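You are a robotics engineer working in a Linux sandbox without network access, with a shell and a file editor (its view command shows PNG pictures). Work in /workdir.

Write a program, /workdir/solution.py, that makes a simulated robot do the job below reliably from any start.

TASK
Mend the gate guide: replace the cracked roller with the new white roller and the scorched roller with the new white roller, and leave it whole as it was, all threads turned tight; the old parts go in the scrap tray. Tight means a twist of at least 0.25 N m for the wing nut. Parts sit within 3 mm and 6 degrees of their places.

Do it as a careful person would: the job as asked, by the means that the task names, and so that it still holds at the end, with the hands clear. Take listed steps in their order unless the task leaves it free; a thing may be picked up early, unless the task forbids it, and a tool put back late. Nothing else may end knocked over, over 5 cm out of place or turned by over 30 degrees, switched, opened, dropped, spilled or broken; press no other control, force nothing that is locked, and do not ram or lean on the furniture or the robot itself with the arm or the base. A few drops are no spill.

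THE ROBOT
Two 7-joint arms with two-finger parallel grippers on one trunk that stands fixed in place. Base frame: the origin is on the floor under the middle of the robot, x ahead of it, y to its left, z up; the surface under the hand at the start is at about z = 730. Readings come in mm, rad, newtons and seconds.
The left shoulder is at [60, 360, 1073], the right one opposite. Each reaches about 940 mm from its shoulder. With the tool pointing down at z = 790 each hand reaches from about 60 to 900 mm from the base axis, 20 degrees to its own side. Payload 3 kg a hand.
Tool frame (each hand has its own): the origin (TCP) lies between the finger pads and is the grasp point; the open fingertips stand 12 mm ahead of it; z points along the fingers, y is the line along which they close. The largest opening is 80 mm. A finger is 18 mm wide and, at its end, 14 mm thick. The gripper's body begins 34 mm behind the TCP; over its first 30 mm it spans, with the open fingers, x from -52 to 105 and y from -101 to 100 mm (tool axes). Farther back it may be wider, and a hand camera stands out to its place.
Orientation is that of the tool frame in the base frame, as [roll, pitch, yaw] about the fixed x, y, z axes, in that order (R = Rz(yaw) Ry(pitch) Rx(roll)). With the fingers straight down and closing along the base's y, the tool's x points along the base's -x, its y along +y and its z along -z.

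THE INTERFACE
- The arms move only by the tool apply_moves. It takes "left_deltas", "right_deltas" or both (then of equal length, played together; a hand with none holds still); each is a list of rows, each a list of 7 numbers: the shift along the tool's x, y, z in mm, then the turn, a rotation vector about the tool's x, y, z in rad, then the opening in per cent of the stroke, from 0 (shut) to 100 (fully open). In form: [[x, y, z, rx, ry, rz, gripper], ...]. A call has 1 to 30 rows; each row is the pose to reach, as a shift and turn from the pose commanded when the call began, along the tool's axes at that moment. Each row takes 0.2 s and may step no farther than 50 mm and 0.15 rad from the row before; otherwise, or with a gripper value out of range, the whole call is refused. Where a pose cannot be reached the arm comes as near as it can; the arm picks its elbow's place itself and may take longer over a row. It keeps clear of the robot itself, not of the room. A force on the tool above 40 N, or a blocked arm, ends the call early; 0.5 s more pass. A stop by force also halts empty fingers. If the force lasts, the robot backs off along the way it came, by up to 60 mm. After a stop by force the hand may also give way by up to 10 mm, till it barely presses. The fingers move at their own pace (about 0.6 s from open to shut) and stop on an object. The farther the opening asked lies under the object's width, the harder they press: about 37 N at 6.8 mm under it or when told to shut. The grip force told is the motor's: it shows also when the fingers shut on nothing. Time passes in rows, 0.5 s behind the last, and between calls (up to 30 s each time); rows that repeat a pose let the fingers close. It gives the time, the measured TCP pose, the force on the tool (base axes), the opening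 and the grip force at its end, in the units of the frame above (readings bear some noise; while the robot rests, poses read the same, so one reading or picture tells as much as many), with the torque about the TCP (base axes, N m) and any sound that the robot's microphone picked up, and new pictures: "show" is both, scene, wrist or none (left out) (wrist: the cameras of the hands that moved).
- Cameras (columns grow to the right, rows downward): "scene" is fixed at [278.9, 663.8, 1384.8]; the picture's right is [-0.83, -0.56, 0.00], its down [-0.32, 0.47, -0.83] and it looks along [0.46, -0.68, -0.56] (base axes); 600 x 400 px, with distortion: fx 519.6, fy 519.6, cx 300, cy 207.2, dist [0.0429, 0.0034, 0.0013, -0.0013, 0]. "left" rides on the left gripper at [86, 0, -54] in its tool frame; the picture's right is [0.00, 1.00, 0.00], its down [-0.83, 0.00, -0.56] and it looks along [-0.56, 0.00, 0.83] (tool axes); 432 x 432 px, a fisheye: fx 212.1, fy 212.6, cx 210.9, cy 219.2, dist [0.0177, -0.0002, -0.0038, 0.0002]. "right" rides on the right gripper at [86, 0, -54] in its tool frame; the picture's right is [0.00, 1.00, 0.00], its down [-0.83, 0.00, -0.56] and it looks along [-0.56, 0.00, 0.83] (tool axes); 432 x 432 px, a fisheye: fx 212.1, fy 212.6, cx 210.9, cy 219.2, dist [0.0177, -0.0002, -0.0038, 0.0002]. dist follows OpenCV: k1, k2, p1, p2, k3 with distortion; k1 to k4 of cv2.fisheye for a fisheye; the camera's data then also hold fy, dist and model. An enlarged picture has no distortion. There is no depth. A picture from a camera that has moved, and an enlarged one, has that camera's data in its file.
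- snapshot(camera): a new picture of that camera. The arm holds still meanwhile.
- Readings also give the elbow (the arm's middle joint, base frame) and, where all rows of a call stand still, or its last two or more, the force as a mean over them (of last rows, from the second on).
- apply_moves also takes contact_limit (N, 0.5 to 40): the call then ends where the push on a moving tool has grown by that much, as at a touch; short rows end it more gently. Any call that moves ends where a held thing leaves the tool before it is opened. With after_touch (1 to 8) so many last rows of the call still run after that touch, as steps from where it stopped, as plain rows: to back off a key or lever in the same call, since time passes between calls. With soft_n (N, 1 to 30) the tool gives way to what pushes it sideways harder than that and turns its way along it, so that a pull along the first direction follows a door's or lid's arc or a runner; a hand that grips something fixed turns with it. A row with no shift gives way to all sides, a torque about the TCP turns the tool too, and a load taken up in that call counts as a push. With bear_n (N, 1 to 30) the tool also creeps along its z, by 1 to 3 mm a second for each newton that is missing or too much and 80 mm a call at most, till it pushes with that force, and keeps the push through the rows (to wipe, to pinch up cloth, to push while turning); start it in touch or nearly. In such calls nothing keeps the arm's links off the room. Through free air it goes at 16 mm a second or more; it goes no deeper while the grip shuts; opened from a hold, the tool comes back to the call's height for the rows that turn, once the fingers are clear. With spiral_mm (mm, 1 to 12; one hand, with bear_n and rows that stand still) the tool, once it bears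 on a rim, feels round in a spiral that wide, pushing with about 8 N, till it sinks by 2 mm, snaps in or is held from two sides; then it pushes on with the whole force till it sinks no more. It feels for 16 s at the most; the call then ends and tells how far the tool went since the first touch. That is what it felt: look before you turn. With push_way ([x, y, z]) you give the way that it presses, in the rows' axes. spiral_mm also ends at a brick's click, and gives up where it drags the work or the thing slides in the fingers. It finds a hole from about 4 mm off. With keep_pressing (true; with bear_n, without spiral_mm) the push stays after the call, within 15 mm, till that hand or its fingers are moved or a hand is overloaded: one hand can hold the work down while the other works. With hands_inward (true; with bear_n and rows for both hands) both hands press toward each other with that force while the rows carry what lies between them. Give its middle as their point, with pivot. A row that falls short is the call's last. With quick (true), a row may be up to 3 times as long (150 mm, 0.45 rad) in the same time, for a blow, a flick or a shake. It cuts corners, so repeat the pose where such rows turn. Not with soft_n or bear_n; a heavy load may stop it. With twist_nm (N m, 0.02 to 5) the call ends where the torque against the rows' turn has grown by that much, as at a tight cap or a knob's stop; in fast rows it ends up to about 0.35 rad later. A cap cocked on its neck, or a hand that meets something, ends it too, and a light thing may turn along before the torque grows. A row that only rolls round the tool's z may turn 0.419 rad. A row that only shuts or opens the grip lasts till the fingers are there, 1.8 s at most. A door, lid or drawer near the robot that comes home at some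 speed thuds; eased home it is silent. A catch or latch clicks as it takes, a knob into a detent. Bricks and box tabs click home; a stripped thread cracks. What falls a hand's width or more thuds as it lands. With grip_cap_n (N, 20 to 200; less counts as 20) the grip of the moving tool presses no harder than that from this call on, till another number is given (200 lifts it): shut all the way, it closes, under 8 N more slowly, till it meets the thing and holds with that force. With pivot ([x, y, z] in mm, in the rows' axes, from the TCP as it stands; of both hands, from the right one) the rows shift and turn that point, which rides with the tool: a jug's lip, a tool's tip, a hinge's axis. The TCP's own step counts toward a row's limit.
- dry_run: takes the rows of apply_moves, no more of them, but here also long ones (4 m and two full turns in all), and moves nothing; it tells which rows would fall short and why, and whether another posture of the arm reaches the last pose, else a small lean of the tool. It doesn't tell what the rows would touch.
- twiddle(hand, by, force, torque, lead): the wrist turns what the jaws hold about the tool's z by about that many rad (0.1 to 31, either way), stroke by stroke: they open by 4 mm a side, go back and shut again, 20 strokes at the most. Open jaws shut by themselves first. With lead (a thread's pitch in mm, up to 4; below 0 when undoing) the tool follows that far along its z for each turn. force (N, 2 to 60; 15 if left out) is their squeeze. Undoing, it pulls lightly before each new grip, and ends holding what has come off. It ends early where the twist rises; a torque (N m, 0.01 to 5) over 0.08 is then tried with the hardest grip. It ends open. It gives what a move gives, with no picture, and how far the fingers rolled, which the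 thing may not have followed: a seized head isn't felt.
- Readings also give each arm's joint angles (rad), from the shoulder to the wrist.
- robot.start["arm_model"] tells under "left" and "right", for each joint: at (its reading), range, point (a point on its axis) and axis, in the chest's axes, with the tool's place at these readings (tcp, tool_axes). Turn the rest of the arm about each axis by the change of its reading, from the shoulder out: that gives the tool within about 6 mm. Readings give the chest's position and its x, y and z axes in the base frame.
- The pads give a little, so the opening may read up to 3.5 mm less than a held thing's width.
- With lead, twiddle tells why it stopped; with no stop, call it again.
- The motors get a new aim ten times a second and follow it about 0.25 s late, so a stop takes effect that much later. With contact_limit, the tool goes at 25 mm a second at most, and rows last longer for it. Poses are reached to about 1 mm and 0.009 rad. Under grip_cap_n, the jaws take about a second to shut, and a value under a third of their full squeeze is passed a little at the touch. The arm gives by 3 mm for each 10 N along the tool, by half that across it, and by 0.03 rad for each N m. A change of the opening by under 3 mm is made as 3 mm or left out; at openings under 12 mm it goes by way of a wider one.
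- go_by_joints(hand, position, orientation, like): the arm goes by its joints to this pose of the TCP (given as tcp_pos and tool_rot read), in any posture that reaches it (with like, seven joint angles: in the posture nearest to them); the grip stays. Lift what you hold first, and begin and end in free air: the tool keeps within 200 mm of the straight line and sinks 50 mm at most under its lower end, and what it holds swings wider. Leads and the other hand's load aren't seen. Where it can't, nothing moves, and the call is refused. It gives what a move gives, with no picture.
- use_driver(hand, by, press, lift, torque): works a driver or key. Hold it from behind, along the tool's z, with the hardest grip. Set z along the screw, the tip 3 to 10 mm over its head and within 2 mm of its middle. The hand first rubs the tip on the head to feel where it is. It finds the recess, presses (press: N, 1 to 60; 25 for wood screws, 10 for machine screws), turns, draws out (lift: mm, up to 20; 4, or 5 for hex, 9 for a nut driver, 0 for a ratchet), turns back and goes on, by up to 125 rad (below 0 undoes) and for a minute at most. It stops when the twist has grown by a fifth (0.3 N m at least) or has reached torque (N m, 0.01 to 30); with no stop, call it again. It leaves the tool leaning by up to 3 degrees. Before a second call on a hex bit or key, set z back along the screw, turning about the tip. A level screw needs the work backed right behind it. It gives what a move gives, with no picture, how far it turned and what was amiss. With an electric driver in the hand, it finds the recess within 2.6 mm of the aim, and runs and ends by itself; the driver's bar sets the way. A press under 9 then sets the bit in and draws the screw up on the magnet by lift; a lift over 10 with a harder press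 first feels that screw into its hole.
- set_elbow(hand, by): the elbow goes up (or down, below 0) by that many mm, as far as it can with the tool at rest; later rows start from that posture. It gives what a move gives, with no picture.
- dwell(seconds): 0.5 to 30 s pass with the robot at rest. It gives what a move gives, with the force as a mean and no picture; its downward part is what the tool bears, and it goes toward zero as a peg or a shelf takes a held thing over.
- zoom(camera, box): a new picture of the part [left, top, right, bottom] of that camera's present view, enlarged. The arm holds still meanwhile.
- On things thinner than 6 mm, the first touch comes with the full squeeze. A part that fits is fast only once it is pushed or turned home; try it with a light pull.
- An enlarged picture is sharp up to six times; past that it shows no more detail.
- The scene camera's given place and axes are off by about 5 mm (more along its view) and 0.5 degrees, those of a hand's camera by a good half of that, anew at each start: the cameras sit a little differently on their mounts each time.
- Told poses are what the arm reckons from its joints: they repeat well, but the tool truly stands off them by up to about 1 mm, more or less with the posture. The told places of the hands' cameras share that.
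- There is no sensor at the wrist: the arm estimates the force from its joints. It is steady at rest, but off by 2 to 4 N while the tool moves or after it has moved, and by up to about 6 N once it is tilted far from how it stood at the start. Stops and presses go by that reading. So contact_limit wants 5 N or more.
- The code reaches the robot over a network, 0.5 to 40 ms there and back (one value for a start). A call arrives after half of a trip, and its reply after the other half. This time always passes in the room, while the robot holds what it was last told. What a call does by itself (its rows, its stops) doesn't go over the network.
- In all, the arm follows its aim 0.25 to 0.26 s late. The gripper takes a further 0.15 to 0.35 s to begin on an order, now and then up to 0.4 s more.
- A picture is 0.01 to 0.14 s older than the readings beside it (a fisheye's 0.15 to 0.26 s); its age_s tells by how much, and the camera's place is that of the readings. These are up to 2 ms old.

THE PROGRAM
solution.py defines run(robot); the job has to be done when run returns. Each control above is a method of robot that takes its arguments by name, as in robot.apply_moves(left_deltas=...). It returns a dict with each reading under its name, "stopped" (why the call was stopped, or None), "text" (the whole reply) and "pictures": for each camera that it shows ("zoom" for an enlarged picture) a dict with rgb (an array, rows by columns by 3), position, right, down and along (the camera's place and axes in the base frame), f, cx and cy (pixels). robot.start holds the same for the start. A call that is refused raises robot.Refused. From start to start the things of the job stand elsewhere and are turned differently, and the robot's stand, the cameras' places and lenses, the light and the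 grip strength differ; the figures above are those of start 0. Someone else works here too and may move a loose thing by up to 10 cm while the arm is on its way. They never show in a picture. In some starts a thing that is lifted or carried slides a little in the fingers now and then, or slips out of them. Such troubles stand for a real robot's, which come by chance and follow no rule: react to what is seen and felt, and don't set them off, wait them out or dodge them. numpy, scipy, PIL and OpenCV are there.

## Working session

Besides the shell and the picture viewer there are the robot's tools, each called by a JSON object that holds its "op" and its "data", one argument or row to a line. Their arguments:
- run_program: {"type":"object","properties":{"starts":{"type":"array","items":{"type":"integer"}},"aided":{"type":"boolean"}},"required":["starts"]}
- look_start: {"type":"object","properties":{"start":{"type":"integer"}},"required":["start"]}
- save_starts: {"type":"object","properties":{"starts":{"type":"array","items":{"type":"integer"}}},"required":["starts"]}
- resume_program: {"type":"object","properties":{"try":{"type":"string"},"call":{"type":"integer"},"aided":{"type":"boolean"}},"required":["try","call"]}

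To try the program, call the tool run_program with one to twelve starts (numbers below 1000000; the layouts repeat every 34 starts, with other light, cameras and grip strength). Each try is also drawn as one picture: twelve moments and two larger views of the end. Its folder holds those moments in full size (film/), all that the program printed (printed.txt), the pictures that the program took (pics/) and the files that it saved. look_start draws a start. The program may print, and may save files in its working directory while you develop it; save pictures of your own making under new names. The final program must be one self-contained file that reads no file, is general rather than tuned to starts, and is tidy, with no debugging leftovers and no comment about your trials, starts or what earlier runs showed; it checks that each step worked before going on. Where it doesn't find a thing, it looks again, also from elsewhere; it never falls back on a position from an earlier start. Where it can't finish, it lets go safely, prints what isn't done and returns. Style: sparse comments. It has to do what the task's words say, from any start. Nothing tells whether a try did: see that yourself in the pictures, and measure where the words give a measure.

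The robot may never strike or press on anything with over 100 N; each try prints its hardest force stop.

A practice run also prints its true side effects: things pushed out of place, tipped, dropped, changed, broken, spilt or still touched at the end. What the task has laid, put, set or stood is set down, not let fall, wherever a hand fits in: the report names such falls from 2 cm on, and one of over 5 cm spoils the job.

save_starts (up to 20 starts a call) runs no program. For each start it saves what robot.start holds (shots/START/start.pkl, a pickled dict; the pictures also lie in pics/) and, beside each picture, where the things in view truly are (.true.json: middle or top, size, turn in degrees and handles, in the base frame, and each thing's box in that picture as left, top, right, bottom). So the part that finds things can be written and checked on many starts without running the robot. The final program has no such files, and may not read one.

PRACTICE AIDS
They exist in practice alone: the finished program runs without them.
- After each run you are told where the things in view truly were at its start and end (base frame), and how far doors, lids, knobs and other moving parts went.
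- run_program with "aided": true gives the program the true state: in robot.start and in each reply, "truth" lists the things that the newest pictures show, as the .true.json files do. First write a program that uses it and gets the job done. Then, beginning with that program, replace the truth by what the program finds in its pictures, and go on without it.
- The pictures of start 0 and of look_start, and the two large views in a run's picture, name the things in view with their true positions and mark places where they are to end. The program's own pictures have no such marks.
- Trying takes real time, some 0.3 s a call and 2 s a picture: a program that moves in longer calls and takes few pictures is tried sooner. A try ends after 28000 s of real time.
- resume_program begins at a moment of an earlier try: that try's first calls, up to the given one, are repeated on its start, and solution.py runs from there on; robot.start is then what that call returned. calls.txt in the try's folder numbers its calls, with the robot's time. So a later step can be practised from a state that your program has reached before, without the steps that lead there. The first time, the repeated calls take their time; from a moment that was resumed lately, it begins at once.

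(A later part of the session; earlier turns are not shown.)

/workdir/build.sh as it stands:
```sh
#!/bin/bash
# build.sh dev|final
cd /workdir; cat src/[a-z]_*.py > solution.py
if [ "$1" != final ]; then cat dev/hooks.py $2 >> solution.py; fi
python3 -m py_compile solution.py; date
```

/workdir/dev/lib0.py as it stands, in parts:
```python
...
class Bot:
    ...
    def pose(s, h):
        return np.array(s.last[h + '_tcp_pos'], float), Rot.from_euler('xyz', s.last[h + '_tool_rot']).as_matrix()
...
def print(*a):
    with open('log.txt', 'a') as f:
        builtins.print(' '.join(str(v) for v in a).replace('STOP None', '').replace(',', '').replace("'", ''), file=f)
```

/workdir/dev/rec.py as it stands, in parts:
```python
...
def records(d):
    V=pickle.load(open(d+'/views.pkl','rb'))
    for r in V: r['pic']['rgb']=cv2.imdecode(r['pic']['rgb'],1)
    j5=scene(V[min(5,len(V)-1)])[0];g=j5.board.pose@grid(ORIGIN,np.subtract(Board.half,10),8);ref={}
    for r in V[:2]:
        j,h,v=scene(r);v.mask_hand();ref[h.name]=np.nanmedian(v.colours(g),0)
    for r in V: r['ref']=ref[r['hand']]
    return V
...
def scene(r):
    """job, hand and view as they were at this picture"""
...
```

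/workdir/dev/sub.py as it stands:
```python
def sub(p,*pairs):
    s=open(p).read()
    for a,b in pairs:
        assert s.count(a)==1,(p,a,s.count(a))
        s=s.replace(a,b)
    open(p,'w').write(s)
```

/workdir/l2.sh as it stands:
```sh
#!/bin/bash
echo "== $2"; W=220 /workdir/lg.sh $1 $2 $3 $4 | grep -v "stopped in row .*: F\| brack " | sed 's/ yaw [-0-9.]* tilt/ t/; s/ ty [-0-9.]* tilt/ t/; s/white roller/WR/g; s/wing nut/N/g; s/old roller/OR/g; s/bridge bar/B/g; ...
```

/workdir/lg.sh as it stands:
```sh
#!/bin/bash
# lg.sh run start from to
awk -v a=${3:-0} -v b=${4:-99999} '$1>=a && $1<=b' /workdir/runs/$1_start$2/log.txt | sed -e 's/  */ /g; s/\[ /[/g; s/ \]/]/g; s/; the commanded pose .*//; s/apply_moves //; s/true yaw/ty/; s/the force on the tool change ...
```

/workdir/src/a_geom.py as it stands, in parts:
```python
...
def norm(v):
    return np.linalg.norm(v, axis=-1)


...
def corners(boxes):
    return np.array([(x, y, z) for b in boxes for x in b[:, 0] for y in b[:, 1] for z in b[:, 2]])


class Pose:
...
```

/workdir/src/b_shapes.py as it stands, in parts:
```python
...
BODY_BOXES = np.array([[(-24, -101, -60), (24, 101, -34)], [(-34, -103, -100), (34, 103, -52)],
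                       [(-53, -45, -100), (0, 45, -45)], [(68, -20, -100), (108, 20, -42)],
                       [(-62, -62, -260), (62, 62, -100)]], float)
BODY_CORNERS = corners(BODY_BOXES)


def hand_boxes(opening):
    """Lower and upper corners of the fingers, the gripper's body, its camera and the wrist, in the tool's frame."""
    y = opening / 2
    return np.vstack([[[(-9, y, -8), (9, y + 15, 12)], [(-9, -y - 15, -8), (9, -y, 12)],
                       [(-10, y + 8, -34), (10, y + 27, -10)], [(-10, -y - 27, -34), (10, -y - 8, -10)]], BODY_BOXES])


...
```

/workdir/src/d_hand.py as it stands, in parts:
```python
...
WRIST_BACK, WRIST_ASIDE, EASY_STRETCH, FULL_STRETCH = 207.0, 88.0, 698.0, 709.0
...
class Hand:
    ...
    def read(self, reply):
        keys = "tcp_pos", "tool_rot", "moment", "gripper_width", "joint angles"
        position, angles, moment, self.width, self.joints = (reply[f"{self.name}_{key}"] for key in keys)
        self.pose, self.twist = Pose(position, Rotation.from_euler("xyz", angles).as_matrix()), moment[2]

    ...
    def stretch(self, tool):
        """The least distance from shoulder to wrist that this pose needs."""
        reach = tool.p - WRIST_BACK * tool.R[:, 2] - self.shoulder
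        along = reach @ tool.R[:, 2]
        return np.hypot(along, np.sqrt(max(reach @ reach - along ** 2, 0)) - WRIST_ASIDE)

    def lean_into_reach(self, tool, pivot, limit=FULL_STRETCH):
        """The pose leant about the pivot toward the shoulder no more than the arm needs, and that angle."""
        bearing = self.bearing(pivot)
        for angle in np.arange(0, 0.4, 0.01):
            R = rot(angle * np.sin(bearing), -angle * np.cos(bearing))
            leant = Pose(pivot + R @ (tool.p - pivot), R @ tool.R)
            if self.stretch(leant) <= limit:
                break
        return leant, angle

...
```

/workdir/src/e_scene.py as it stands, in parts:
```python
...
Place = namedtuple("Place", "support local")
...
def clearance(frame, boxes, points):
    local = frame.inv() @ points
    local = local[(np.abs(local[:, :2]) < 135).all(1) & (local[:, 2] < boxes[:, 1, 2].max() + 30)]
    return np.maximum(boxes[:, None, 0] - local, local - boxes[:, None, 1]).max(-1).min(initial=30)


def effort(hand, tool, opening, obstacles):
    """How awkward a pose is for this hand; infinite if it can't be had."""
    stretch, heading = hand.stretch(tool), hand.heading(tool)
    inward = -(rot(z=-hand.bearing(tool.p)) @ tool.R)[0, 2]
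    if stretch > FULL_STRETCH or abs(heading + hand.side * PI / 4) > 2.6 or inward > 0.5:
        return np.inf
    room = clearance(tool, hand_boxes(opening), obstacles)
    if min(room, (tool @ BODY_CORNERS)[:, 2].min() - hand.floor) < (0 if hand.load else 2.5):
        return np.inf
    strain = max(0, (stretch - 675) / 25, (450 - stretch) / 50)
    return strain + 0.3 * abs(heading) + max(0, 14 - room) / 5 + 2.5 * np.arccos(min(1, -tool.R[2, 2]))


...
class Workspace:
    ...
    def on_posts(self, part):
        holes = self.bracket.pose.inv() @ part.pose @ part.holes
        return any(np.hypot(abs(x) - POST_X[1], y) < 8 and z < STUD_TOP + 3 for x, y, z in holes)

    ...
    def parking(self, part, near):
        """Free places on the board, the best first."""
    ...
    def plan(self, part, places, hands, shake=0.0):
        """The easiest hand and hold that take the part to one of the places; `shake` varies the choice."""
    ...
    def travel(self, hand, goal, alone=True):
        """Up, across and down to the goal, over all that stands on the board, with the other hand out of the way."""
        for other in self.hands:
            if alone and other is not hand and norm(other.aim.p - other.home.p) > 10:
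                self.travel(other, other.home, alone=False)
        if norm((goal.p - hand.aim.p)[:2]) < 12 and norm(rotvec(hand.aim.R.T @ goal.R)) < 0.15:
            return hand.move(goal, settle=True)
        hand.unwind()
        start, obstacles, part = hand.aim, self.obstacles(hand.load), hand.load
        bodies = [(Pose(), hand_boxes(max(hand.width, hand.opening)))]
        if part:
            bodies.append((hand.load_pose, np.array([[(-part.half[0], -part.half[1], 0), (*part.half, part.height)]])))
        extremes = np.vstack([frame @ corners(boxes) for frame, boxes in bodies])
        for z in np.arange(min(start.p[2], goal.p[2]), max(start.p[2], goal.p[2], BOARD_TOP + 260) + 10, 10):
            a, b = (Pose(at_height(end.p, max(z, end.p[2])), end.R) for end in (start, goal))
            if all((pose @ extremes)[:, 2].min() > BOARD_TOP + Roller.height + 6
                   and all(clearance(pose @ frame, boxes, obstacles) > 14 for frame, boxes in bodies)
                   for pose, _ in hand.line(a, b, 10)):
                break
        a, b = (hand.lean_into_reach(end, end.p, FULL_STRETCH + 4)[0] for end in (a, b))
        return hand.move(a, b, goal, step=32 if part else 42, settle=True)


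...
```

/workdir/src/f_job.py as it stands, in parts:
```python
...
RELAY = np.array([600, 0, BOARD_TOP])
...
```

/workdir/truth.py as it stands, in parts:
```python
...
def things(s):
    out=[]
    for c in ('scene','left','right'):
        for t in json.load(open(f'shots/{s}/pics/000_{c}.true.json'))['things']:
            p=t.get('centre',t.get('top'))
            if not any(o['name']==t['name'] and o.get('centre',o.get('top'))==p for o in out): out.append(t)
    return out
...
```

```bash
cd /workdir && python3 - <<'E'
exec(open('dev/sub.py').read())
sub('src/b_shapes.py',("""BODY_CORNERS = corners(BODY_BOXES)
""","""BODY_CORNERS = corners(BODY_BOXES)
WRIST_BOXES = np.array([[(-60, -135, -60), (60, 135, 60)]], float)
"""),("""the gripper's body, its camera and the wrist, in""","""the gripper's body, its camera and its flange, in"""))
sub('src/d_hand.py',('''    def lean_into_reach(self''','''    def wrist(self, tool):
        """The frame of the wrist's housing, with y along its joint."""
        flange, z = tool.p - WRIST_BACK * tool.R[:, 2], tool.R[:, 2]
        y = np.cross(z, flange - self.shoulder)
        y /= norm(y)
        x = np.cross(y, z)
        return Pose(flange - WRIST_ASIDE * x, np.column_stack([x, y, z]))

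    def lean_into_reach(self'''))
sub('src/e_scene.py',("(np.abs(local[:, :2]) < 135)","(np.abs(local[:, :2]) < 155)"),
("""    room = clearance(tool, hand_boxes(opening), obstacles)
""","""    room = min(clearance(tool, hand_boxes(opening), obstacles), clearance(hand.wrist(tool), WRIST_BOXES, obstacles))
"""),
("""                   and all(clearance(pose @ frame, boxes, obstacles) > 14 for frame, boxes in bodies)
""","""                   and all(clearance(pose @ frame, boxes, obstacles) > 14 for frame, boxes in bodies)
                   and clearance(hand.wrist(pose), WRIST_BOXES, obstacles) > 14
"""))
E
./build.sh dev; cat dev/rec.py
cat > dev/t_wr.py <<'E'
exec(open('/workdir/dev/rec.py').read())
from multiprocessing import Pool
def one(d):
    global WRIST_BOXES
    V=records(d);out=[];seen=set();W0=WRIST_BOXES.copy()
    for r in V:
        if 'sight' not in r['who'] or r['part'] is None or r['load'] is not None: continue
        if r['things'][r['part']][0]!='Roller': continue
        j,h,v=scene(r);th=j.things[r['part']]
        key=(r['part'],tuple((th.pose.p/30).round()))
        if j.on_posts(th) or key in seen: continue
        seen.add(key)
        for hh in j.hands: hh.floor=h.floor;hh.aim=hh.home
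        s=f"{d.split('start')[1]:4} {th.pose.p[:2].round()} "
        for k in (0.01,1):
            WRIST_BOXES=W0*k;t0=time.process_time()
            pl=th.seat and j.plan(th,[Place(j.bracket,th.seat)],j.hands) or j.plan(th,j.parking(th,RELAY),j.hands)
            s+=(f"| {pl.hand.name[0]} d{pl.hold.doubt:.0f} lean{np.degrees(np.arccos(min(1,-pl.hold.tool.R[2,2]))):3.0f} s{pl.hand.stretch(pl.hold.tool):.0f} c{pl.cost:4.1f} {pl.place.support.name[:3]}" if pl else "| none")+f" {time.process_time()-t0:.1f}s "
        out.append(s)
    return '\n'.join(out)
for l in Pool(2).imap(one,sorted(sum((glob.glob(a) for a in sys.argv[1:]),[]))): print(l)
E
python3 dev/t_wr.py 'runs/029_*' runs/028_start17 runs/027_start13 | awk -F'|' '{a=$2;b=$3;sub(/ [0-9.]+s $/,"",a);sub(/ [0-9.]+s $/,"",b); if(a!=b) print}'
```

```text
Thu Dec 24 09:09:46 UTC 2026
import sys; sys.path.insert(0,'/workdir')
import glob,pickle,time
for f in sorted(glob.glob('/workdir/src/[a-z]_*.py')): exec(compile(open(f).read(),f,'exec'))
from truth import start
from mont import mont
np.set_printoptions(precision=1,suppress=True,linewidth=200)
def P(t): return None if t is None else Pose(*t)
def records(d):
    V=pickle.load(open(d+'/views.pkl','rb'))
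    for r in V: r['pic']['rgb']=cv2.imdecode(r['pic']['rgb'],1)
    j5=scene(V[min(5,len(V)-1)])[0];g=j5.board.pose@grid(ORIGIN,np.subtract(Board.half,10),8);ref={}
    for r in V[:2]:
        j,h,v=scene(r);v.mask_hand();ref[h.name]=np.nanmedian(v.colours(g),0)
    for r in V: r['ref']=ref[r['hand']]
    return V
class _R: start=start(0)
def scene(r):
    """job, hand and view as they were at this picture"""
    j=Job(_R);j.board.pose=P(r['board']);j.things=[]
    for cls,name,pose,seat,m in r['things']:
        t=globals()['OldRoller' if name=='old roller' else cls](name,P(pose))
        if cls not in('Bracket','Tray'): t.seat=P(seat);t.mounted=m
        j.things.append(t)
    if len(j.things)>4:
        j.bracket,j.tray=j.things[:2];j.new=j.things[2:4];j.bar=j.things[4];j.nuts=j.things[5:7];j.old=j.things[7:]
    h=[h for h in j.hands if h.name==r['hand']][0];h.mount=P(r['mount']);h.width=r['width'];h.floor=r['floor'];h.board_colour=r.get('ref')
    h.load=j.things[r['load']] if r['load'] is not None else None;h.load_pose=P(r['load_pose'])
    v=View(h,r['pic'],r['width']);h.pose=h.aim=v.tool;h.look=lambda *a,**k:v
    return j,h,v
def true(r,name,mid):
    key={'old roller':('cracked roller','scorched roller'),'bracket':('guide bracket',)}.get(name,(name,))
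    c=[t for t in r['truth'] if t['name'] in key and 'centre' in t]
    return min(c,key=lambda t:norm(np.array(t['centre'])-mid)) if c else None
def draw(v,items,scale=1):
    im=cv2.resize(np.clip(v.rgb*min(2,110/v.rgb.mean()),0,255).astype(np.uint8),None,fx=scale,fy=scale,interpolation=cv2.INTER_CUBIC)
    for k,(sh,pose) in enumerate(items):
        Q,T=v.outline(sh,pose)
        for u in v.pixels(pose@Q):
            if abs(u).max()<2000: cv2.circle(im,tuple(int(q) for q in np.round(((u+.5)*scale-.5)*16)),int(10*max(scale,1.3)),[(0,255,0),(255,0,255),(255,255,0),(0,255,255)][k%4],-1,cv2.LINE_AA,4)
    return im
13   [ 901. -184.] | r d0 lean 36 s687 c 5.4 bra 0.6s | r d0 lean 26 s702 c 5.6 bra 0.5s 
17   [ 911. -276.] | r d0 lean 36 s683 c 5.2 bra 0.7s | r d0 lean 32 s689 c 5.3 bra 0.5s 
208  [ 880. -131.] | r d0 lean 26 s695 c 5.5 bra 0.5s | r d0 lean 20 s707 c 5.6 bra 0.5s 
```

```bash
cd /workdir && cat runs/02[2-9]_*/log.txt | grep " ! " | sed 's/^ *[0-9]* *[0-9.]* *! //; s/[-0-9.]\+/N/g; s/left\|right/H/g' | cut -c1-170 | sort | uniq -c | sort -rn | head -40
```

```text
     97 apply_moves stopped in row N (H hand): the force on the tool changed by as much as was asked; the commanded pose now lies on the row's line, as far along as the tool got
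     78 apply_moves stops so far: N, the hardest at N N
     56 apply_moves stopped in row N (H hand): the torque grew by the amount asked; the commanded pose is now the measured one
     44 apply_moves the H tool went since the first touch: [N, N, N] | stopped in row N (H hand): it sank and bears again, or is held from two sides; the commanded pose is now th
     30 apply_moves heard: thud
     17 apply_moves H hand out of reach, approached as far as the arm can: row N (row N: joint N at its end (N is at the shoulder); short by N mm and N rad)
      7 apply_moves stopped in row N (H hand): the held thing H the tool; the commanded pose is now the measured one
      5 apply_moves the H forearm leant on something, up to N N
      5 apply_moves H hand out of reach, approached as far as the arm can: row N (row N: joint N, N at its end (N is at the shoulder); short by N mm and N rad)
      3 apply_moves heard: thud | stopped in row N (H hand): the held thing H the tool; the commanded pose is now the measured one
      1 apply_moves the H tool went since the first touch: [N, N, N]
      1 apply_moves stops so far: N, the hardest at N N | stopped in row N (H hand): the force on the tool passed its limit at N N (the readings are from after the stop); the com
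```

{"op": "run_program", "data": {
  "starts": [208,216,217,218,219,220,221,222,223,224,225,226],
  "aided": true
}}

```text
start 208: the program ran to its end; ended at 981 s after 489 calls; force stops 0; side effects: none; picture: runs/030_start208/film.png
truly, at the start (base frame, mm): guide bracket middle [677.0, -145.0, 794.0], turned -72.0 degrees; white roller middle [878.0, -131.0, 768.0], turned -19.0 degrees; white roller middle [876.0, -259.0, 768.0], turned 122.0 degrees; bridge bar middle [677.0, -145.0, 827.0], turned -72.0 degrees; wing nut middle [661.0, -95.0, 844.0], turned -72.0 degrees; wing nut middle [693.0, -194.0, 844.0], turned -72.0 degrees; cracked roller middle [661.0, -95.0, 794.0], turned -72.0 degrees; scorched roller middle [693.0, -194.0, 794.0], turned -72.0 degrees; scrap tray top [792.0, 342.0, 746.0], turned -90.0 degrees; brown job board middle [712.0, 72.0, 736.0], turned -90.0 degrees
truly, at the end (base frame, mm): guide bracket middle [675.0, -144.0, 794.0], turned -72.0 degrees; white roller middle [659.0, -95.0, 794.0], turned -19.0 degrees; white roller middle [691.0, -195.0, 794.0], turned 152.0 degrees; bridge bar middle [674.0, -144.0, 827.0], turned -72.0 degrees; wing nut middle [659.0, -95.0, 844.0], turned 174.0 degrees; wing nut middle [691.0, -194.0, 844.0], turned -16.0 degrees; cracked roller middle [793.0, 383.0, 772.0], turned 54.0 degrees; scorched roller middle [790.0, 300.0, 772.0], turned 22.0 degrees; scrap tray top [792.0, 342.0, 746.0], turned -90.0 degrees; cloth middle [552.0, -511.0, 741.0], its own corners [[579.0, -551.0, 731.0], [613.0, -452.0, 731.0], [476.0, -430.0, 731.0], [487.0, -571.0, 733.0]], 54% lying open; scrap tray middle [792.0, 342.0, 756.0], turned -90.0 degrees
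the old roller slipped out of the fingers
The gate guide is mended and the old rollers are in the scrap tray.

start 216: the program ran to its end; ended at 967 s after 482 calls; force stops 0; side effects: none; picture: runs/030_start216/film.png
truly, at the start (base frame, mm): guide bracket middle [835.0, 172.0, 794.0], turned -93.0 degrees; white roller middle [727.0, 148.0, 768.0], turned 26.0 degrees; white roller middle [781.0, -202.0, 768.0], turned 132.0 degrees; bridge bar middle [835.0, 172.0, 827.0], turned -93.0 degrees; wing nut middle [838.0, 224.0, 844.0], turned -93.0 degrees; wing nut middle [832.0, 120.0, 844.0], turned -93.0 degrees; cracked roller middle [838.0, 224.0, 794.0], turned -93.0 degrees; scorched roller middle [832.0, 120.0, 794.0], turned -93.0 degrees; scrap tray top [843.0, 380.0, 746.0], turned -90.0 degrees; brown job board middle [763.0, 110.0, 736.0], turned -90.0 degrees
truly, at the end (base frame, mm): guide bracket middle [836.0, 172.0, 794.0], turned -93.0 degrees; white roller middle [838.0, 224.0, 794.0], turned 17.0 degrees; white roller middle [833.0, 121.0, 794.0], turned 147.0 degrees; bridge bar middle [836.0, 173.0, 827.0], turned -92.0 degrees; wing nut middle [838.0, 224.0, 844.0], turned -37.0 degrees; wing nut middle [833.0, 120.0, 844.0], turned -48.0 degrees; cracked roller middle [840.0, 421.0, 772.0], turned -27.0 degrees; scorched roller middle [842.0, 339.0, 772.0], turned -106.0 degrees; scrap tray top [843.0, 380.0, 746.0], turned -90.0 degrees; cloth middle [602.0, -461.0, 741.0], its own corners [[629.0, -501.0, 731.0], [663.0, -402.0, 731.0], [526.0, -380.0, 731.0], [537.0, -521.0, 733.0]], 54% lying open; scrap tray middle [843.0, 380.0, 756.0], turned -90.0 degrees
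The gate guide is mended and the old rollers are in the scrap tray.

start 217: the program ran to its end; ended at 888 s after 444 calls; force stops 0; side effects: none; picture: runs/030_start217/film.png
truly, at the start (base frame, mm): guide bracket middle [699.0, -67.0, 794.0], turned -129.0 degrees; white roller middle [873.0, 123.0, 768.0], turned -130.0 degrees; white roller middle [906.0, -184.0, 768.0], turned -139.0 degrees; bridge bar middle [699.0, -67.0, 827.0], turned -129.0 degrees; wing nut middle [732.0, -26.0, 844.0], turned -129.0 degrees; wing nut middle [667.0, -107.0, 844.0], turned -129.0 degrees; cracked roller middle [732.0, -26.0, 794.0], turned -129.0 degrees; scorched roller middle [667.0, -107.0, 794.0], turned -129.0 degrees; scrap tray top [843.0, 330.0, 746.0], turned -90.0 degrees; brown job board middle [763.0, 60.0, 736.0], turned -90.0 degrees
truly, at the end (base frame, mm): guide bracket middle [699.0, -67.0, 794.0], turned -129.0 degrees; white roller middle [732.0, -26.0, 794.0], turned -160.0 degrees; white roller middle [667.0, -108.0, 794.0], turned -131.0 degrees; bridge bar middle [700.0, -68.0, 827.0], turned -129.0 degrees; wing nut middle [732.0, -26.0, 844.0], turned 178.0 degrees; wing nut middle [667.0, -107.0, 844.0], turned 175.0 degrees; cracked roller middle [845.0, 371.0, 772.0], turned -89.0 degrees; scorched roller middle [823.0, 288.0, 772.0], turned -81.0 degrees; scrap tray top [843.0, 330.0, 746.0], turned -90.0 degrees; cloth middle [602.0, -511.0, 741.0], its own corners [[629.0, -551.0, 731.0], [663.0, -452.0, 731.0], [526.0, -430.0, 731.0], [537.0, -571.0, 733.0]], 54% lying open; scrap tray middle [843.0, 330.0, 756.0], turned -90.0 degrees
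The gate guide is mended and the old rollers are in the scrap tray.

start 218: the program ran to its end; ended at 887 s after 448 calls; force stops 0; side effects: none; picture: runs/030_start218/film.png
truly, at the start (base frame, mm): guide bracket middle [652.0, -54.0, 794.0], turned -108.0 degrees; white roller middle [885.0, -164.0, 768.0], turned -149.0 degrees; white roller middle [824.0, -333.0, 768.0], turned 94.0 degrees; bridge bar middle [652.0, -54.0, 827.0], turned -108.0 degrees; wing nut middle [668.0, -4.0, 844.0], turned -108.0 degrees; wing nut middle [635.0, -103.0, 844.0], turned -108.0 degrees; cracked roller middle [668.0, -4.0, 794.0], turned -108.0 degrees; scorched roller middle [635.0, -103.0, 794.0], turned -108.0 degrees; scrap tray top [780.0, 205.0, 746.0], turned -85.0 degrees; scrap tray middle [780.0, 205.0, 756.0], turned -85.0 degrees
truly, at the end (base frame, mm): guide bracket middle [653.0, -54.0, 794.0], turned -108.0 degrees; white roller middle [669.0, -5.0, 794.0], turned -139.0 degrees; white roller middle [636.0, -104.0, 794.0], turned 113.0 degrees; bridge bar middle [653.0, -55.0, 827.0], turned -108.0 degrees; wing nut middle [669.0, -5.0, 844.0], turned -175.0 degrees; wing nut middle [636.0, -104.0, 844.0], turned -5.0 degrees; cracked roller middle [777.0, 246.0, 772.0], turned -84.0 degrees; scorched roller middle [785.0, 165.0, 772.0], turned -90.0 degrees; scrap tray top [781.0, 205.0, 746.0], turned -85.0 degrees; cloth middle [602.0, -661.0, 741.0], its own corners [[629.0, -701.0, 731.0], [663.0, -602.0, 731.0], [526.0, -580.0, 731.0], [537.0, -721.0, 733.0]], 54% lying open
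The gate guide is mended and the old rollers are in the scrap tray.

start 219: the program ran to its end; ended at 894 s after 448 calls; force stops 0; side effects: none; picture: runs/030_start219/film.png
truly, at the start (base frame, mm): guide bracket middle [628.0, -92.0, 794.0], turned -50.0 degrees; white roller middle [624.0, 89.0, 768.0], turned 22.0 degrees; white roller middle [724.0, -294.0, 768.0], turned -28.0 degrees; bridge bar middle [628.0, -92.0, 827.0], turned -50.0 degrees; wing nut middle [594.0, -52.0, 844.0], turned -50.0 degrees; wing nut middle [661.0, -132.0, 844.0], turned -50.0 degrees; cracked roller middle [594.0, -52.0, 794.0], turned -50.0 degrees; scorched roller middle [661.0, -132.0, 794.0], turned -50.0 degrees; scrap tray top [729.0, 301.0, 746.0], turned -84.0 degrees; brown job board middle [675.0, 24.0, 736.0], turned -84.0 degrees; scrap tray middle [729.0, 301.0, 756.0], turned -84.0 degrees; cloth middle [552.0, -511.0, 741.0], its own corners [[579.0, -551.0, 731.0], [613.0, -452.0, 731.0], [476.0, -430.0, 731.0], [487.0, -571.0, 733.0]], 54% lying open
truly, at the end (base frame, mm): guide bracket middle [629.0, -93.0, 794.0], turned -50.0 degrees; white roller middle [595.0, -53.0, 794.0], turned 9.0 degrees; white roller middle [662.0, -133.0, 794.0], turned -13.0 degrees; bridge bar middle [629.0, -94.0, 827.0], turned -50.0 degrees; wing nut middle [596.0, -53.0, 844.0], turned 0.0 degrees; wing nut middle [662.0, -133.0, 844.0], turned -7.0 degrees; cracked roller middle [725.0, 340.0, 772.0], turned -19.0 degrees; scorched roller middle [733.0, 260.0, 772.0], turned -56.0 degrees; scrap tray top [729.0, 301.0, 746.0], turned -84.0 degrees; cloth middle [552.0, -511.0, 741.0], its own corners [[579.0, -551.0,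 731.0], [613.0, -452.0, 731.0], [476.0, -430.0, 731.0], [487.0, -571.0, 733.0]], 54% lying open; scrap tray middle [729.0, 301.0, 756.0], turned -84.0 degrees
the wing nut slipped out of the fingers
The gate guide is mended and the old rollers are in the scrap tray.

start 220: the program ran to its end; ended at 935 s after 462 calls; force stops 0; side effects: none; picture: runs/030_start220/film.png
truly, at the start (base frame, mm): guide bracket middle [674.0, 9.0, 794.0], turned -114.0 degrees; white roller middle [791.0, -61.0, 768.0], turned 169.0 degrees; white roller middle [789.0, -316.0, 768.0], turned -53.0 degrees; bridge bar middle [674.0, 9.0, 827.0], turned -114.0 degrees; wing nut middle [695.0, 56.0, 844.0], turned -114.0 degrees; wing nut middle [652.0, -39.0, 844.0], turned -114.0 degrees; cracked roller middle [695.0, 56.0, 794.0], turned -114.0 degrees; scorched roller middle [652.0, -39.0, 794.0], turned -114.0 degrees; scrap tray top [832.0, 247.0, 746.0], turned -91.0 degrees
truly, at the end (base frame, mm): guide bracket middle [673.0, 8.0, 794.0], turned -114.0 degrees; white roller middle [694.0, 55.0, 794.0], turned 178.0 degrees; white roller middle [652.0, -40.0, 794.0], turned -23.0 degrees; bridge bar middle [673.0, 8.0, 827.0], turned -114.0 degrees; wing nut middle [694.0, 56.0, 844.0], turned 4.0 degrees; wing nut middle [652.0, -39.0, 844.0], turned 113.0 degrees; cracked roller middle [819.0, 290.0, 772.0], turned -98.0 degrees; scorched roller middle [814.0, 207.0, 772.0], turned -114.0 degrees; scrap tray top [832.0, 247.0, 746.0], turned -91.0 degrees; cloth middle [602.0, -611.0, 741.0], its own corners [[629.0, -651.0, 731.0], [663.0, -552.0, 731.0], [526.0, -530.0, 731.0], [537.0, -671.0, 733.0]], 54% lying open
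The gate guide is mended and the old rollers are in the scrap tray.

start 221: the program ran to its end; ended at 940 s after 473 calls; force stops 0; side effects: none; picture: runs/030_start221/film.png
truly, at the start (base frame, mm): guide bracket middle [757.0, -169.0, 794.0], turned -78.0 degrees; white roller middle [853.0, 25.0, 768.0], turned -132.0 degrees; white roller middle [917.0, -269.0, 768.0], turned 57.0 degrees; bridge bar middle [757.0, -169.0, 827.0], turned -78.0 degrees; wing nut middle [746.0, -118.0, 844.0], turned -78.0 degrees; wing nut middle [767.0, -220.0, 844.0], turned -78.0 degrees; cracked roller middle [746.0, -118.0, 794.0], turned -78.0 degrees; scorched roller middle [767.0, -220.0, 794.0], turned -78.0 degrees; scrap tray top [835.0, 299.0, 746.0], turned -89.0 degrees; brown job board middle [758.0, 28.0, 736.0], turned -89.0 degrees
truly, at the end (base frame, mm): guide bracket middle [757.0, -170.0, 794.0], turned -79.0 degrees; white roller middle [747.0, -119.0, 794.0], turned -137.0 degrees; white roller middle [767.0, -221.0, 794.0], turned 56.0 degrees; bridge bar middle [758.0, -171.0, 827.0], turned -79.0 degrees; wing nut middle [747.0, -119.0, 844.0], turned 174.0 degrees; wing nut middle [768.0, -221.0, 844.0], turned 169.0 degrees; cracked roller middle [834.0, 339.0, 772.0], turned 11.0 degrees; scorched roller middle [818.0, 260.0, 772.0], turned 7.0 degrees; scrap tray top [835.0, 299.0, 746.0], turned -89.0 degrees; cloth middle [602.0, -561.0, 741.0], its own corners [[629.0, -601.0, 731.0], [663.0, -502.0, 731.0], [526.0, -480.0, 731.0], [537.0, -621.0, 733.0]], 54% lying open; scrap tray middle [835.0, 299.0, 756.0], turned -89.0 degrees
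The gate guide is mended and the old rollers are in the scrap tray.

start 222: the program ran to its end; ended at 918 s after 455 calls; force stops 0; side effects: none; picture: runs/030_start222/film.png
truly, at the start (base frame, mm): guide bracket middle [676.0, -13.0, 794.0], turned -35.0 degrees; white roller middle [862.0, 12.0, 768.0], turned 67.0 degrees; white roller middle [787.0, -198.0, 768.0], turned 37.0 degrees; bridge bar middle [676.0, -13.0, 827.0], turned -35.0 degrees; wing nut middle [633.0, 17.0, 844.0], turned -35.0 degrees; wing nut middle [718.0, -43.0, 844.0], turned -35.0 degrees; cracked roller middle [633.0, 17.0, 794.0], turned -35.0 degrees; scorched roller middle [718.0, -43.0, 794.0], turned -35.0 degrees; scrap tray top [793.0, 330.0, 746.0], turned -90.0 degrees; brown job board middle [713.0, 60.0, 736.0], turned -90.0 degrees; scrap tray middle [793.0, 330.0, 756.0], turned -90.0 degrees
truly, at the end (base frame, mm): guide bracket middle [676.0, -12.0, 794.0], turned -35.0 degrees; white roller middle [633.0, 17.0, 794.0], turned 82.0 degrees; white roller middle [719.0, -42.0, 794.0], turned 48.0 degrees; bridge bar middle [676.0, -13.0, 827.0], turned -35.0 degrees; wing nut middle [633.0, 17.0, 844.0], turned -57.0 degrees; wing nut middle [719.0, -42.0, 844.0], turned -1.0 degrees; cracked roller middle [794.0, 372.0, 772.0], turned 0.0 degrees; scorched roller middle [794.0, 289.0, 772.0], turned -52.0 degrees; scrap tray top [793.0, 330.0, 746.0], turned -90.0 degrees; cloth middle [552.0, -511.0, 741.0], its own corners [[579.0, -551.0, 731.0], [613.0, -452.0, 731.0], [476.0, -430.0, 731.0], [487.0, -571.0, 733.0]], 54% lying open; scrap tray middle [793.0, 330.0, 756.0], turned -90.0 degrees
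The gate guide is mended and the old rollers are in the scrap tray.

start 223: the program ran to its end; ended at 1067 s after 553 calls; force stops 0; side effects: none; picture: runs/030_start223/film.png
truly, at the start (base frame, mm): guide bracket middle [674.0, -10.0, 794.0], turned -58.0 degrees; white roller middle [863.0, -182.0, 768.0], turned -102.0 degrees; white roller middle [775.0, -229.0, 768.0], turned -37.0 degrees; bridge bar middle [674.0, -10.0, 827.0], turned -58.0 degrees; wing nut middle [646.0, 34.0, 844.0], turned -58.0 degrees; wing nut middle [702.0, -54.0, 844.0], turned -58.0 degrees; cracked roller middle [646.0, 34.0, 794.0], turned -58.0 degrees; scorched roller middle [702.0, -54.0, 794.0], turned -58.0 degrees; scrap tray top [787.0, 271.0, 746.0], turned -91.0 degrees; scrap tray middle [787.0, 271.0, 756.0], turned -91.0 degrees; brown job board middle [702.0, 2.0, 736.0], turned -91.0 degrees
truly, at the end (base frame, mm): guide bracket middle [669.0, -10.0, 794.0], turned -60.0 degrees; white roller middle [695.0, -55.0, 794.0], turned -78.0 degrees; white roller middle [642.0, 35.0, 794.0], turned -29.0 degrees; bridge bar middle [668.0, -10.0, 827.0], turned -60.0 degrees; wing nut middle [643.0, 35.0, 844.0], turned -174.0 degrees; wing nut middle [695.0, -55.0, 844.0], turned -64.0 degrees; cracked roller middle [790.0, 311.0, 772.0], turned -37.0 degrees; scorched roller middle [788.0, 231.0, 772.0], turned -102.0 degrees; scrap tray top [787.0, 271.0, 746.0], turned -91.0 degrees; cloth middle [552.0, -561.0, 741.0], its own corners [[579.0, -601.0, 731.0], [613.0, -502.0, 731.0], [476.0, -480.0, 731.0], [487.0, -621.0, 733.0]], 54% lying open; scrap tray middle [787.0, 271.0, 756.0], turned -91.0 degrees
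the white roller slipped out of the fingers
the wing nut slipped out of the fingers
the wing nut slipped out of the fingers
the wing nut slipped out of the fingers
The gate guide is mended and the old rollers are in the scrap tray.

start 224: the program ran to its end; ended at 913 s after 455 calls; force stops 0; side effects: none; picture: runs/030_start224/film.png
truly, at the start (base frame, mm): guide bracket middle [671.0, 24.0, 794.0], turned -43.0 degrees; white roller middle [738.0, -132.0, 768.0], turned 26.0 degrees; white roller middle [773.0, -340.0, 768.0], turned -170.0 degrees; bridge bar middle [671.0, 24.0, 827.0], turned -43.0 degrees; wing nut middle [633.0, 59.0, 844.0], turned -43.0 degrees; wing nut middle [709.0, -11.0, 844.0], turned -43.0 degrees; cracked roller middle [633.0, 59.0, 794.0], turned -43.0 degrees; scorched roller middle [709.0, -11.0, 794.0], turned -43.0 degrees; scrap tray top [793.0, 230.0, 746.0], turned -90.0 degrees; scrap tray middle [793.0, 230.0, 756.0], turned -90.0 degrees
truly, at the end (base frame, mm): guide bracket middle [671.0, 24.0, 794.0], turned -43.0 degrees; white roller middle [634.0, 60.0, 794.0], turned 16.0 degrees; white roller middle [710.0, -10.0, 794.0], turned -142.0 degrees; bridge bar middle [672.0, 25.0, 827.0], turned -42.0 degrees; wing nut middle [633.0, 60.0, 844.0], turned -178.0 degrees; wing nut middle [710.0, -11.0, 844.0], turned 122.0 degrees; cracked roller middle [795.0, 273.0, 772.0], turned -21.0 degrees; scorched roller middle [794.0, 190.0, 772.0], turned -89.0 degrees; scrap tray top [793.0, 230.0, 746.0], turned -90.0 degrees; cloth middle [552.0, -611.0, 741.0], its own corners [[579.0, -651.0, 731.0], [613.0, -552.0, 731.0], [476.0, -530.0, 731.0], [487.0, -671.0, 733.0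]], 54% lying open
The gate guide is mended and the old rollers are in the scrap tray.

start 225: the program ran to its end; ended at 933 s after 470 calls; force stops 0; side effects: none; picture: runs/030_start225/film.png
truly, at the start (base frame, mm): guide bracket middle [789.0, 88.0, 794.0], turned -80.0 degrees; white roller middle [678.0, -83.0, 768.0], turned 62.0 degrees; white roller middle [846.0, -223.0, 768.0], turned 39.0 degrees; bridge bar middle [789.0, 88.0, 827.0], turned -80.0 degrees; wing nut middle [780.0, 139.0, 844.0], turned -80.0 degrees; wing nut middle [798.0, 37.0, 844.0], turned -80.0 degrees; cracked roller middle [780.0, 139.0, 794.0], turned -80.0 degrees; scorched roller middle [798.0, 37.0, 794.0], turned -80.0 degrees; scrap tray top [783.0, 330.0, 746.0], turned -89.0 degrees; brown job board middle [706.0, 59.0, 736.0], turned -89.0 degrees; scrap tray middle [783.0, 330.0, 756.0], turned -89.0 degrees
truly, at the end (base frame, mm): guide bracket middle [790.0, 87.0, 794.0], turned -80.0 degrees; white roller middle [781.0, 138.0, 794.0], turned 74.0 degrees; white roller middle [800.0, 36.0, 794.0], turned 52.0 degrees; bridge bar middle [791.0, 88.0, 827.0], turned -80.0 degrees; wing nut middle [781.0, 138.0, 844.0], turned -47.0 degrees; wing nut middle [799.0, 36.0, 844.0], turned -111.0 degrees; cracked roller middle [784.0, 371.0, 772.0], turned -54.0 degrees; scorched roller middle [782.0, 290.0, 772.0], turned -110.0 degrees; scrap tray top [783.0, 330.0, 746.0], turned -89.0 degrees; cloth middle [552.0, -511.0, 741.0], its own corners [[579.0, -551.0, 731.0], [613.0, -452.0, 731.0], [476.0, -430.0, 731.0], [487.0, -571.0, 733.0]], 54% lying open; scrap tray middle [783.0, 330.0, 756.0], turned -89.0 degrees
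the old roller slipped out of the fingers
The gate guide is mended and the old rollers are in the scrap tray.

start 226: the program ran to its end; ended at 972 s after 498 calls; force stops 0; side effects: none; picture: runs/030_start226/film.png
truly, at the start (base frame, mm): guide bracket middle [743.0, -29.0, 794.0], turned -79.0 degrees; white roller middle [907.0, -160.0, 768.0], turned -75.0 degrees; white roller middle [760.0, -314.0, 768.0], turned 53.0 degrees; bridge bar middle [743.0, -29.0, 827.0], turned -79.0 degrees; wing nut middle [733.0, 23.0, 844.0], turned -79.0 degrees; wing nut middle [752.0, -80.0, 844.0], turned -79.0 degrees; cracked roller middle [733.0, 23.0, 794.0], turned -79.0 degrees; scorched roller middle [752.0, -80.0, 794.0], turned -79.0 degrees; scrap tray top [829.0, 202.0, 746.0], turned -91.0 degrees; scrap tray middle [829.0, 202.0, 756.0], turned -91.0 degrees
truly, at the end (base frame, mm): guide bracket middle [743.0, -29.0, 794.0], turned -79.0 degrees; white roller middle [733.0, 22.0, 794.0], turned -29.0 degrees; white roller middle [753.0, -80.0, 794.0], turned 76.0 degrees; bridge bar middle [743.0, -29.0, 827.0], turned -80.0 degrees; wing nut middle [733.0, 22.0, 844.0], turned -58.0 degrees; wing nut middle [752.0, -80.0, 844.0], turned 172.0 degrees; cracked roller middle [812.0, 244.0, 772.0], turned -67.0 degrees; scorched roller middle [828.0, 162.0, 772.0], turned -90.0 degrees; scrap tray top [829.0, 202.0, 746.0], turned -91.0 degrees; cloth middle [602.0, -661.0, 741.0], its own corners [[629.0, -701.0, 731.0], [663.0, -602.0, 731.0], [526.0, -580.0, 731.0], [537.0, -721.0, 733.0]], 54% lying open
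the white roller slipped out of the fingers
The gate guide is mended and the old rollers are in the scrap tray.
```

```bash
cd /workdir; python3 dev/summ.py 030 | cut -c1-900; python3 dev/wrist.py 'runs/030_*'
```

```text
208 |0 fl0.8 fl0.5 |1 u p |2 u p |3 p |4 p 196:HUNT-roller st ex t0 p p 244:short2.1 |5 p p 292:short53.8 |6 p |7 p T-0.02:0.56,0.66 |8 p T0.01:0.61,0.79 |9 |10 
216 |0 fl0.0 fl0.5 |1 u p |2 u p |3 p |4 p 203:HUNT-roller st ex t0 p |5 p p p |6 p |7 p T0.06:0.68,0.67 |8 p T0.07:0.68,0.62 |9 |10 
217 |0 fl1.0 fl0.0 |1 u p |2 u p |3 p |4 p p drift[0, 3, 0] |5 p p drift[-2, -3, 0] |6 p |7 p T-0.13:0.41,0.46 |8 p T-0.13:0.3,0.56 |9 |10 loa0.56
218 |0 fl0.0 fl1.0 |1 u p |2 u p |3 p |4 p p |5 p p |6 p |7 p T0.16:0.68,0.9 |8 p T0.17:0.72,0.75 |9 |10 
219 |0 fl0.7 fl0.0 |1 u p |2 u p |3 p |4 p p |5 p p |6 p |7 p T0.03:0.59,0.69 |8 p 376:short4.3 378:FEEL-1.1 T0.04:0.55,0.69 |9 |10 
220 |0 fl0.7 fl0.0 |1 u p |2 u p 151:short2.7 |3 p |4 p p |5 p p |6 p |7 p T-0.06:0.47,0.57 |8 p T0.15:0.66,0.92 drift[0, -3, 0] |9 |10 loa0.59
221 |0 fl0.8 fl0.4 |1 u p |2 u p |3 p |4 p p |5 p p p |6 p |7 p T-0.08:0.45,0.59 |8 p F0.00:0.04,-0.04 T-0.02:0.5,0.61 |9 |10 loa0.57
222 |0 fl0.3 fl0.7 |1 u p |2 u p |3 p |4 p p |5 p p |6 p |7 p T0.08:0.61,0.69 |8 p T0.05:0.57,0.71 |9 |10 win0.55 loa0.55
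223 |0 fl1.0 fl0.8 |1 u p |2 u p |3 p |4 p 189:slid[1,0,6][0,-1,0] p 210:!the_held_thing_left_the_tool; p |5 p p |6 p |7 p T0.10:0.58,0.8 |8 p 401:short16.0 403:FEEL-11.2 409:short11.5 411:FEEL-11.3 412:!the_held_thing_left_the_tool; 420:HUNT-nut ex t0 p 438:!the_held_thing_left_the_tool; p 457:!the_held_thing_left_the_tool; p 479:short11.7 pickFalse T-0.08:0.54,0.53 drift[-6, 0, -2] |9 |10 loa-0.11
224 |0 fl0.2 fl0.5 |1 u p 77:slid[-3,0,3][0,2,0] |2 u p |3 p |4 p p |5 p p |6 p |7 p F-0.07:-0.01,0.13 T-0.07:0.45,0.67 |8 p T0.04:0.61,0.62 |9 |10 
225 |0 fl0.2 fl1.0 |1 u p |2 u p |3 p 167:slid[0,0,3][0,0,0] |4 p 186:!the_held_thing_left_the_tool; p p |5 p p |6 p drift[2, 2, 0] |7 p T0.02:0.6,0.67 |8 p 399:short2.7 T-0.03:0.5,0.65 |9 |10 
226 |0 fl0.9 fl1.0 |1 u p |2 u p |3 p |4 p 191:slid[2,0,5][0,-1,0] p 217:short53.8 224:short53.7 231:short54.9 drift[-2, -3, -1] |5 p p 280:!the_held_thing_left_the_tool; p drift[2, 3, 1] |6 p |7 p T-0.14:0.46,0.63 |8 p T0.16:0.73,0.79 drift[0, -2, 0] |9 |10 
030_start208 106 97 284 right [ 723. -277.  958.] [-0.2   0.98 -0.07] [ 875. -259.  793.]
030_start208 106 96 285 right [ 723. -277.  958.] [-0.2   0.98 -0.07] [ 874. -259.  793.]
030_start217 109 125 253 right [ 741. -221.  940.] [-0.2   0.98  0.02] [ 906. -184.  792.]
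030_start217 109 126 254 right [ 741. -222.  940.] [-0.2   0.98  0.03] [ 906. -184.  791.]
030_start218 112 89 207 right [ 706. -200.  925.] [-0.08  0.98  0.16] [ 884. -165.  792.]
030_start218 113 89 208 right [ 706. -201.  926.] [-0.08  0.98  0.16] [ 884. -165.  793.]
030_start221 87 57 276 right [ 728. -290.  911.] [0.   0.98 0.19] [ 917. -268.  791.]
030_start221 88 56 277 right [ 729. -290.  913.] [0.   0.98 0.19] [ 918. -268.  793.]
030_start226 86 107 209 right [ 718. -197.  908.] [-0.15  0.99  0.07] [ 907. -161.  791.]
030_start226 86 107 210 right [ 718. -197.  908.] [-0.15  0.99  0.07] [ 907. -161.  791.]
```

```bash
cd /workdir && ./l2.sh 030 223 385 500 | cut -c1-200; ./l2.sh 030 226 205 240 | cut -c1-200; grep " brack " runs/030_start226/log.txt | awk '$1>200 && $1<245' | cut -c1-160;  grep calib runs/030_start226/log.txt | cut -c1-220
```

```text
== 223
386 sight v87 left 0.63 N [645.9 34.2 844.7] t 1.8 | ERR [-0.1 0.2 0.7] t 0
386 STEP screw the second N tight cpu 49
391 sight v89 left 0.72 N [614.2 -156.1 754.9] t 0.1 | ERR [0.2 -0.1 0.9] t 0
391 pick - left N 19.5 [614.2 -156.1 756.9] [0.1 -0.1 21.] s678 cost 1.0 to bracket 0
394 lower short -0.7 off [-0.1 0.6 -0.7] w 41.5 s678 None
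399 load v91 False -0.11 w 2.6 slid [-0. 0. -0.] [0. 0. 0.] N [701.4 -53.1 880.7] t 0.1 | ERR [0.4 -1.1 12.7] t 1
401 lower short 16.0 off [0.1 -0.3 16.] w 2.6 s672 N
402 ! the left tool went since the first touch: [2.0, -2.7, -4.7] | stopped in row 3: it sank and bears again, or is held from two sides
403 FEEL short 11.2 off [2. -2.9 11.2] w 2.6
407 load v93 False -0.07 w 2.6 slid [-0. 0. -0.] [0. 0. 0.] N [700.1 -53.1 880.5] t 0.1 | ERR [0.1 -1.1 13.5] t 1
409 lower short 11.5 off [1.4 -1.7 11.5] w 2.6 s671 N
410 ! the left tool went since the first touch: [-1.2, 0.3, 0.0] | stopped in row 3: it sank and bears again, or is held from two sides
411 FEEL short 11.3 off [0.2 -1.3 11.3] w 2.6
412 ! stopped in row 2: the held thing left the tool
420 sight v96 left False 0.00 N [698.1 -53.1 754.9] t 0.0 | ERR [2.1 0.9 -98.1] t 0
420 HUNT N cpu 52
427 examine v99 [696.8 -53.6 844.9] [[696.0, -54.0, 853.0], 0]
427 HUNTED v99 0.67 cpu 59 N [695.8 -53.2 854.2] t 0.0 | ERR [-0.2 0.8 1.2] t 0 on bracket [51.2 -0.7 111.4]
433 sight v102 right 0.68 N [695.9 -53.3 854.] t 0.7 | ERR [-0.1 0.7 1.] t 0
433 pick - right N 19.5 [695.9 -53.3 856.] [0.4 -0.5 -36.9] s616 cost 1.5 to bracket 0
436 lower short 0.2 off [0.3 -0.2 0.2] w 42.0 s616 None
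438 ! stopped in row 4: the held thing left the tool
446 sight v105 right 0.64 N [695.3 -53.6 854.7] t 0.7 | ERR [-0.7 0.4 1.7] t 0
452 sight v108 right 0.69 N [695.5 -53.5 854.2] t 0.9 | ERR [-0.5 0.5 1.2] t 0
452 pick - right N 19.5 [695.5 -53.5 856.2] [0.4 -0.8 -37.5] s615 cost 1.5 to bracket 0
455 lower short -0.3 off [0.2 0.2 -0.3] w 42.0 s615 None
457 ! stopped in row 4: the held thing left the tool
465 sight v111 right 0.68 N [695.6 -53.7 854.2] t 0.7 | ERR [-0.4 0.3 1.2] t 0
471 sight v114 right 0.68 N [695.1 -53.8 854.6] t 0.6 | ERR [-0.9 0.2 1.6] t 0
471 pick - right N 19.5 [695.1 -53.8 856.6] [0.4 -0.4 -39.] s615 cost 1.4 to bracket 0
474 lower short 0.0 off [-0.2 0.7 0.] w 41.8 s615 None
479 lower short 11.7 off [-0.1 0.1 11.7] w 2.6 s615 N
481 pick False 2.6
485 sight v116 right 0.70 N [695. -54.3 854.4] t 0.6 | ERR [0. 0.7 1.4] t 0
491 sight v119 right 0.67 N [694.8 -54.4 854.4] t 0.9 | ERR [-0.2 0.6 1.4] t 0
494 lower short 0.2 off [0. -0.7 0.2] w 36.5 s617 None
495 run_down 9.3
== 226
206 sight v43 right 0.84 WR [906.9 -160.6 768.7] t 0.1 | ERR [-0.1 -0.6 0.7] t 0
206 pick - right WR 39.5 [906.8 -160.6 792.2] [8.4 -34.5 13.6] s698 cost 5.3 to bracket 0
209 lower short -0.2 off [0.1 0. -0.2] w 61.9 s698 None
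214 load v45 0.83 w 39.8 slid [0.1 -0. -0.5] [-0.5 -1. 0.1] WR [733.8 21.9 894.7] t 1.0 | ERR [-0.2 -1.1 0.7] t 0
217 lower short 53.8 off [-0.4 -0.3 53.8] w 39.8 s608 WR
221 load v47 0.82 w 39.8 slid [0.1 -0. -0.1] [-0.1 -0.1 0.] WR [732.6 18.6 894.6] t 0.3 | ERR [0.6 -0.4 0.6] t 1
224 lower short 53.7 off [-0.4 -0.7 53.7] w 39.8 s608 WR
228 load v49 0.81 w 39.8 slid [0. -0. -0.1] [-0. -0.1 -0.] WR [732.6 18.9 894.2] t 0.3 | ERR [0.6 -1.1 0.2] t 1
231 lower short 54.9 off [-0.5 0.5 54.9] w 39.8 s607 WR
235 load v51 0.80 w 39.8 slid [0. 0. -0.] [0. -0.1 -0.] WR [732.6 18.7 894.1] t 0.2 | ERR [-0.4 -1.3 1.1] t 1
237 lower short -0.2 off [-0.4 0.5 -0.2] w 39.8 s609 WR
 213  451.2   brack v44 right True 0.71 bracket [742.1 -31.4 794.9] yaw -79.9 tilt 0.1 | ERR [-0.9 -2.4  0.9] true yaw -79.0 tilt 0
 220  460.5   brack v46 right True 0.78 bracket [742.1 -31.3 794.9] yaw -79.9 tilt 0.1 | ERR [-0.9 -2.3  0.9] true yaw -79.0 tilt 0
 227  469.8   brack v48 right True 0.77 bracket [742.1 -31.3 794.9] yaw -79.9 tilt 0.1 | ERR [-0.9 -2.3  0.9] true yaw -79.0 tilt 0
 234  478.9   brack v50 right True 0.79 bracket [742.4 -30.5 794.9] yaw -79.8 tilt 0.1 | ERR [-0.6 -1.5  0.9] true yaw -79.0 tilt 0
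 240  489.2   brack v52 right True 0.72 bracket [741.1 -32.2 794.9] yaw -80.6 tilt 0.1 | ERR [-1.9 -3.2  0.9] true yaw -79.0 tilt 0
  12   27.3   calib v5 right True 0.81 [ 1.1 -0.9  3.1] [-0.1, -0.49, -0.02] -52.0 bracket [743.2 -29.2 794.9] yaw -79.4 tilt 0.0 | ERR [ 0.2 -0.2  0.9] true yaw -79.0 tilt 0
  20   46.3   calib v9 left True 0.80 [ 2.   0.3 -4.2] [0.3, -0.35, 0.0] -52.0 bracket [743.  -28.5 795. ] yaw -79.5 tilt 0.0 | ERR [-0.   0.5  1. ] true yaw -79.0 tilt 0
```

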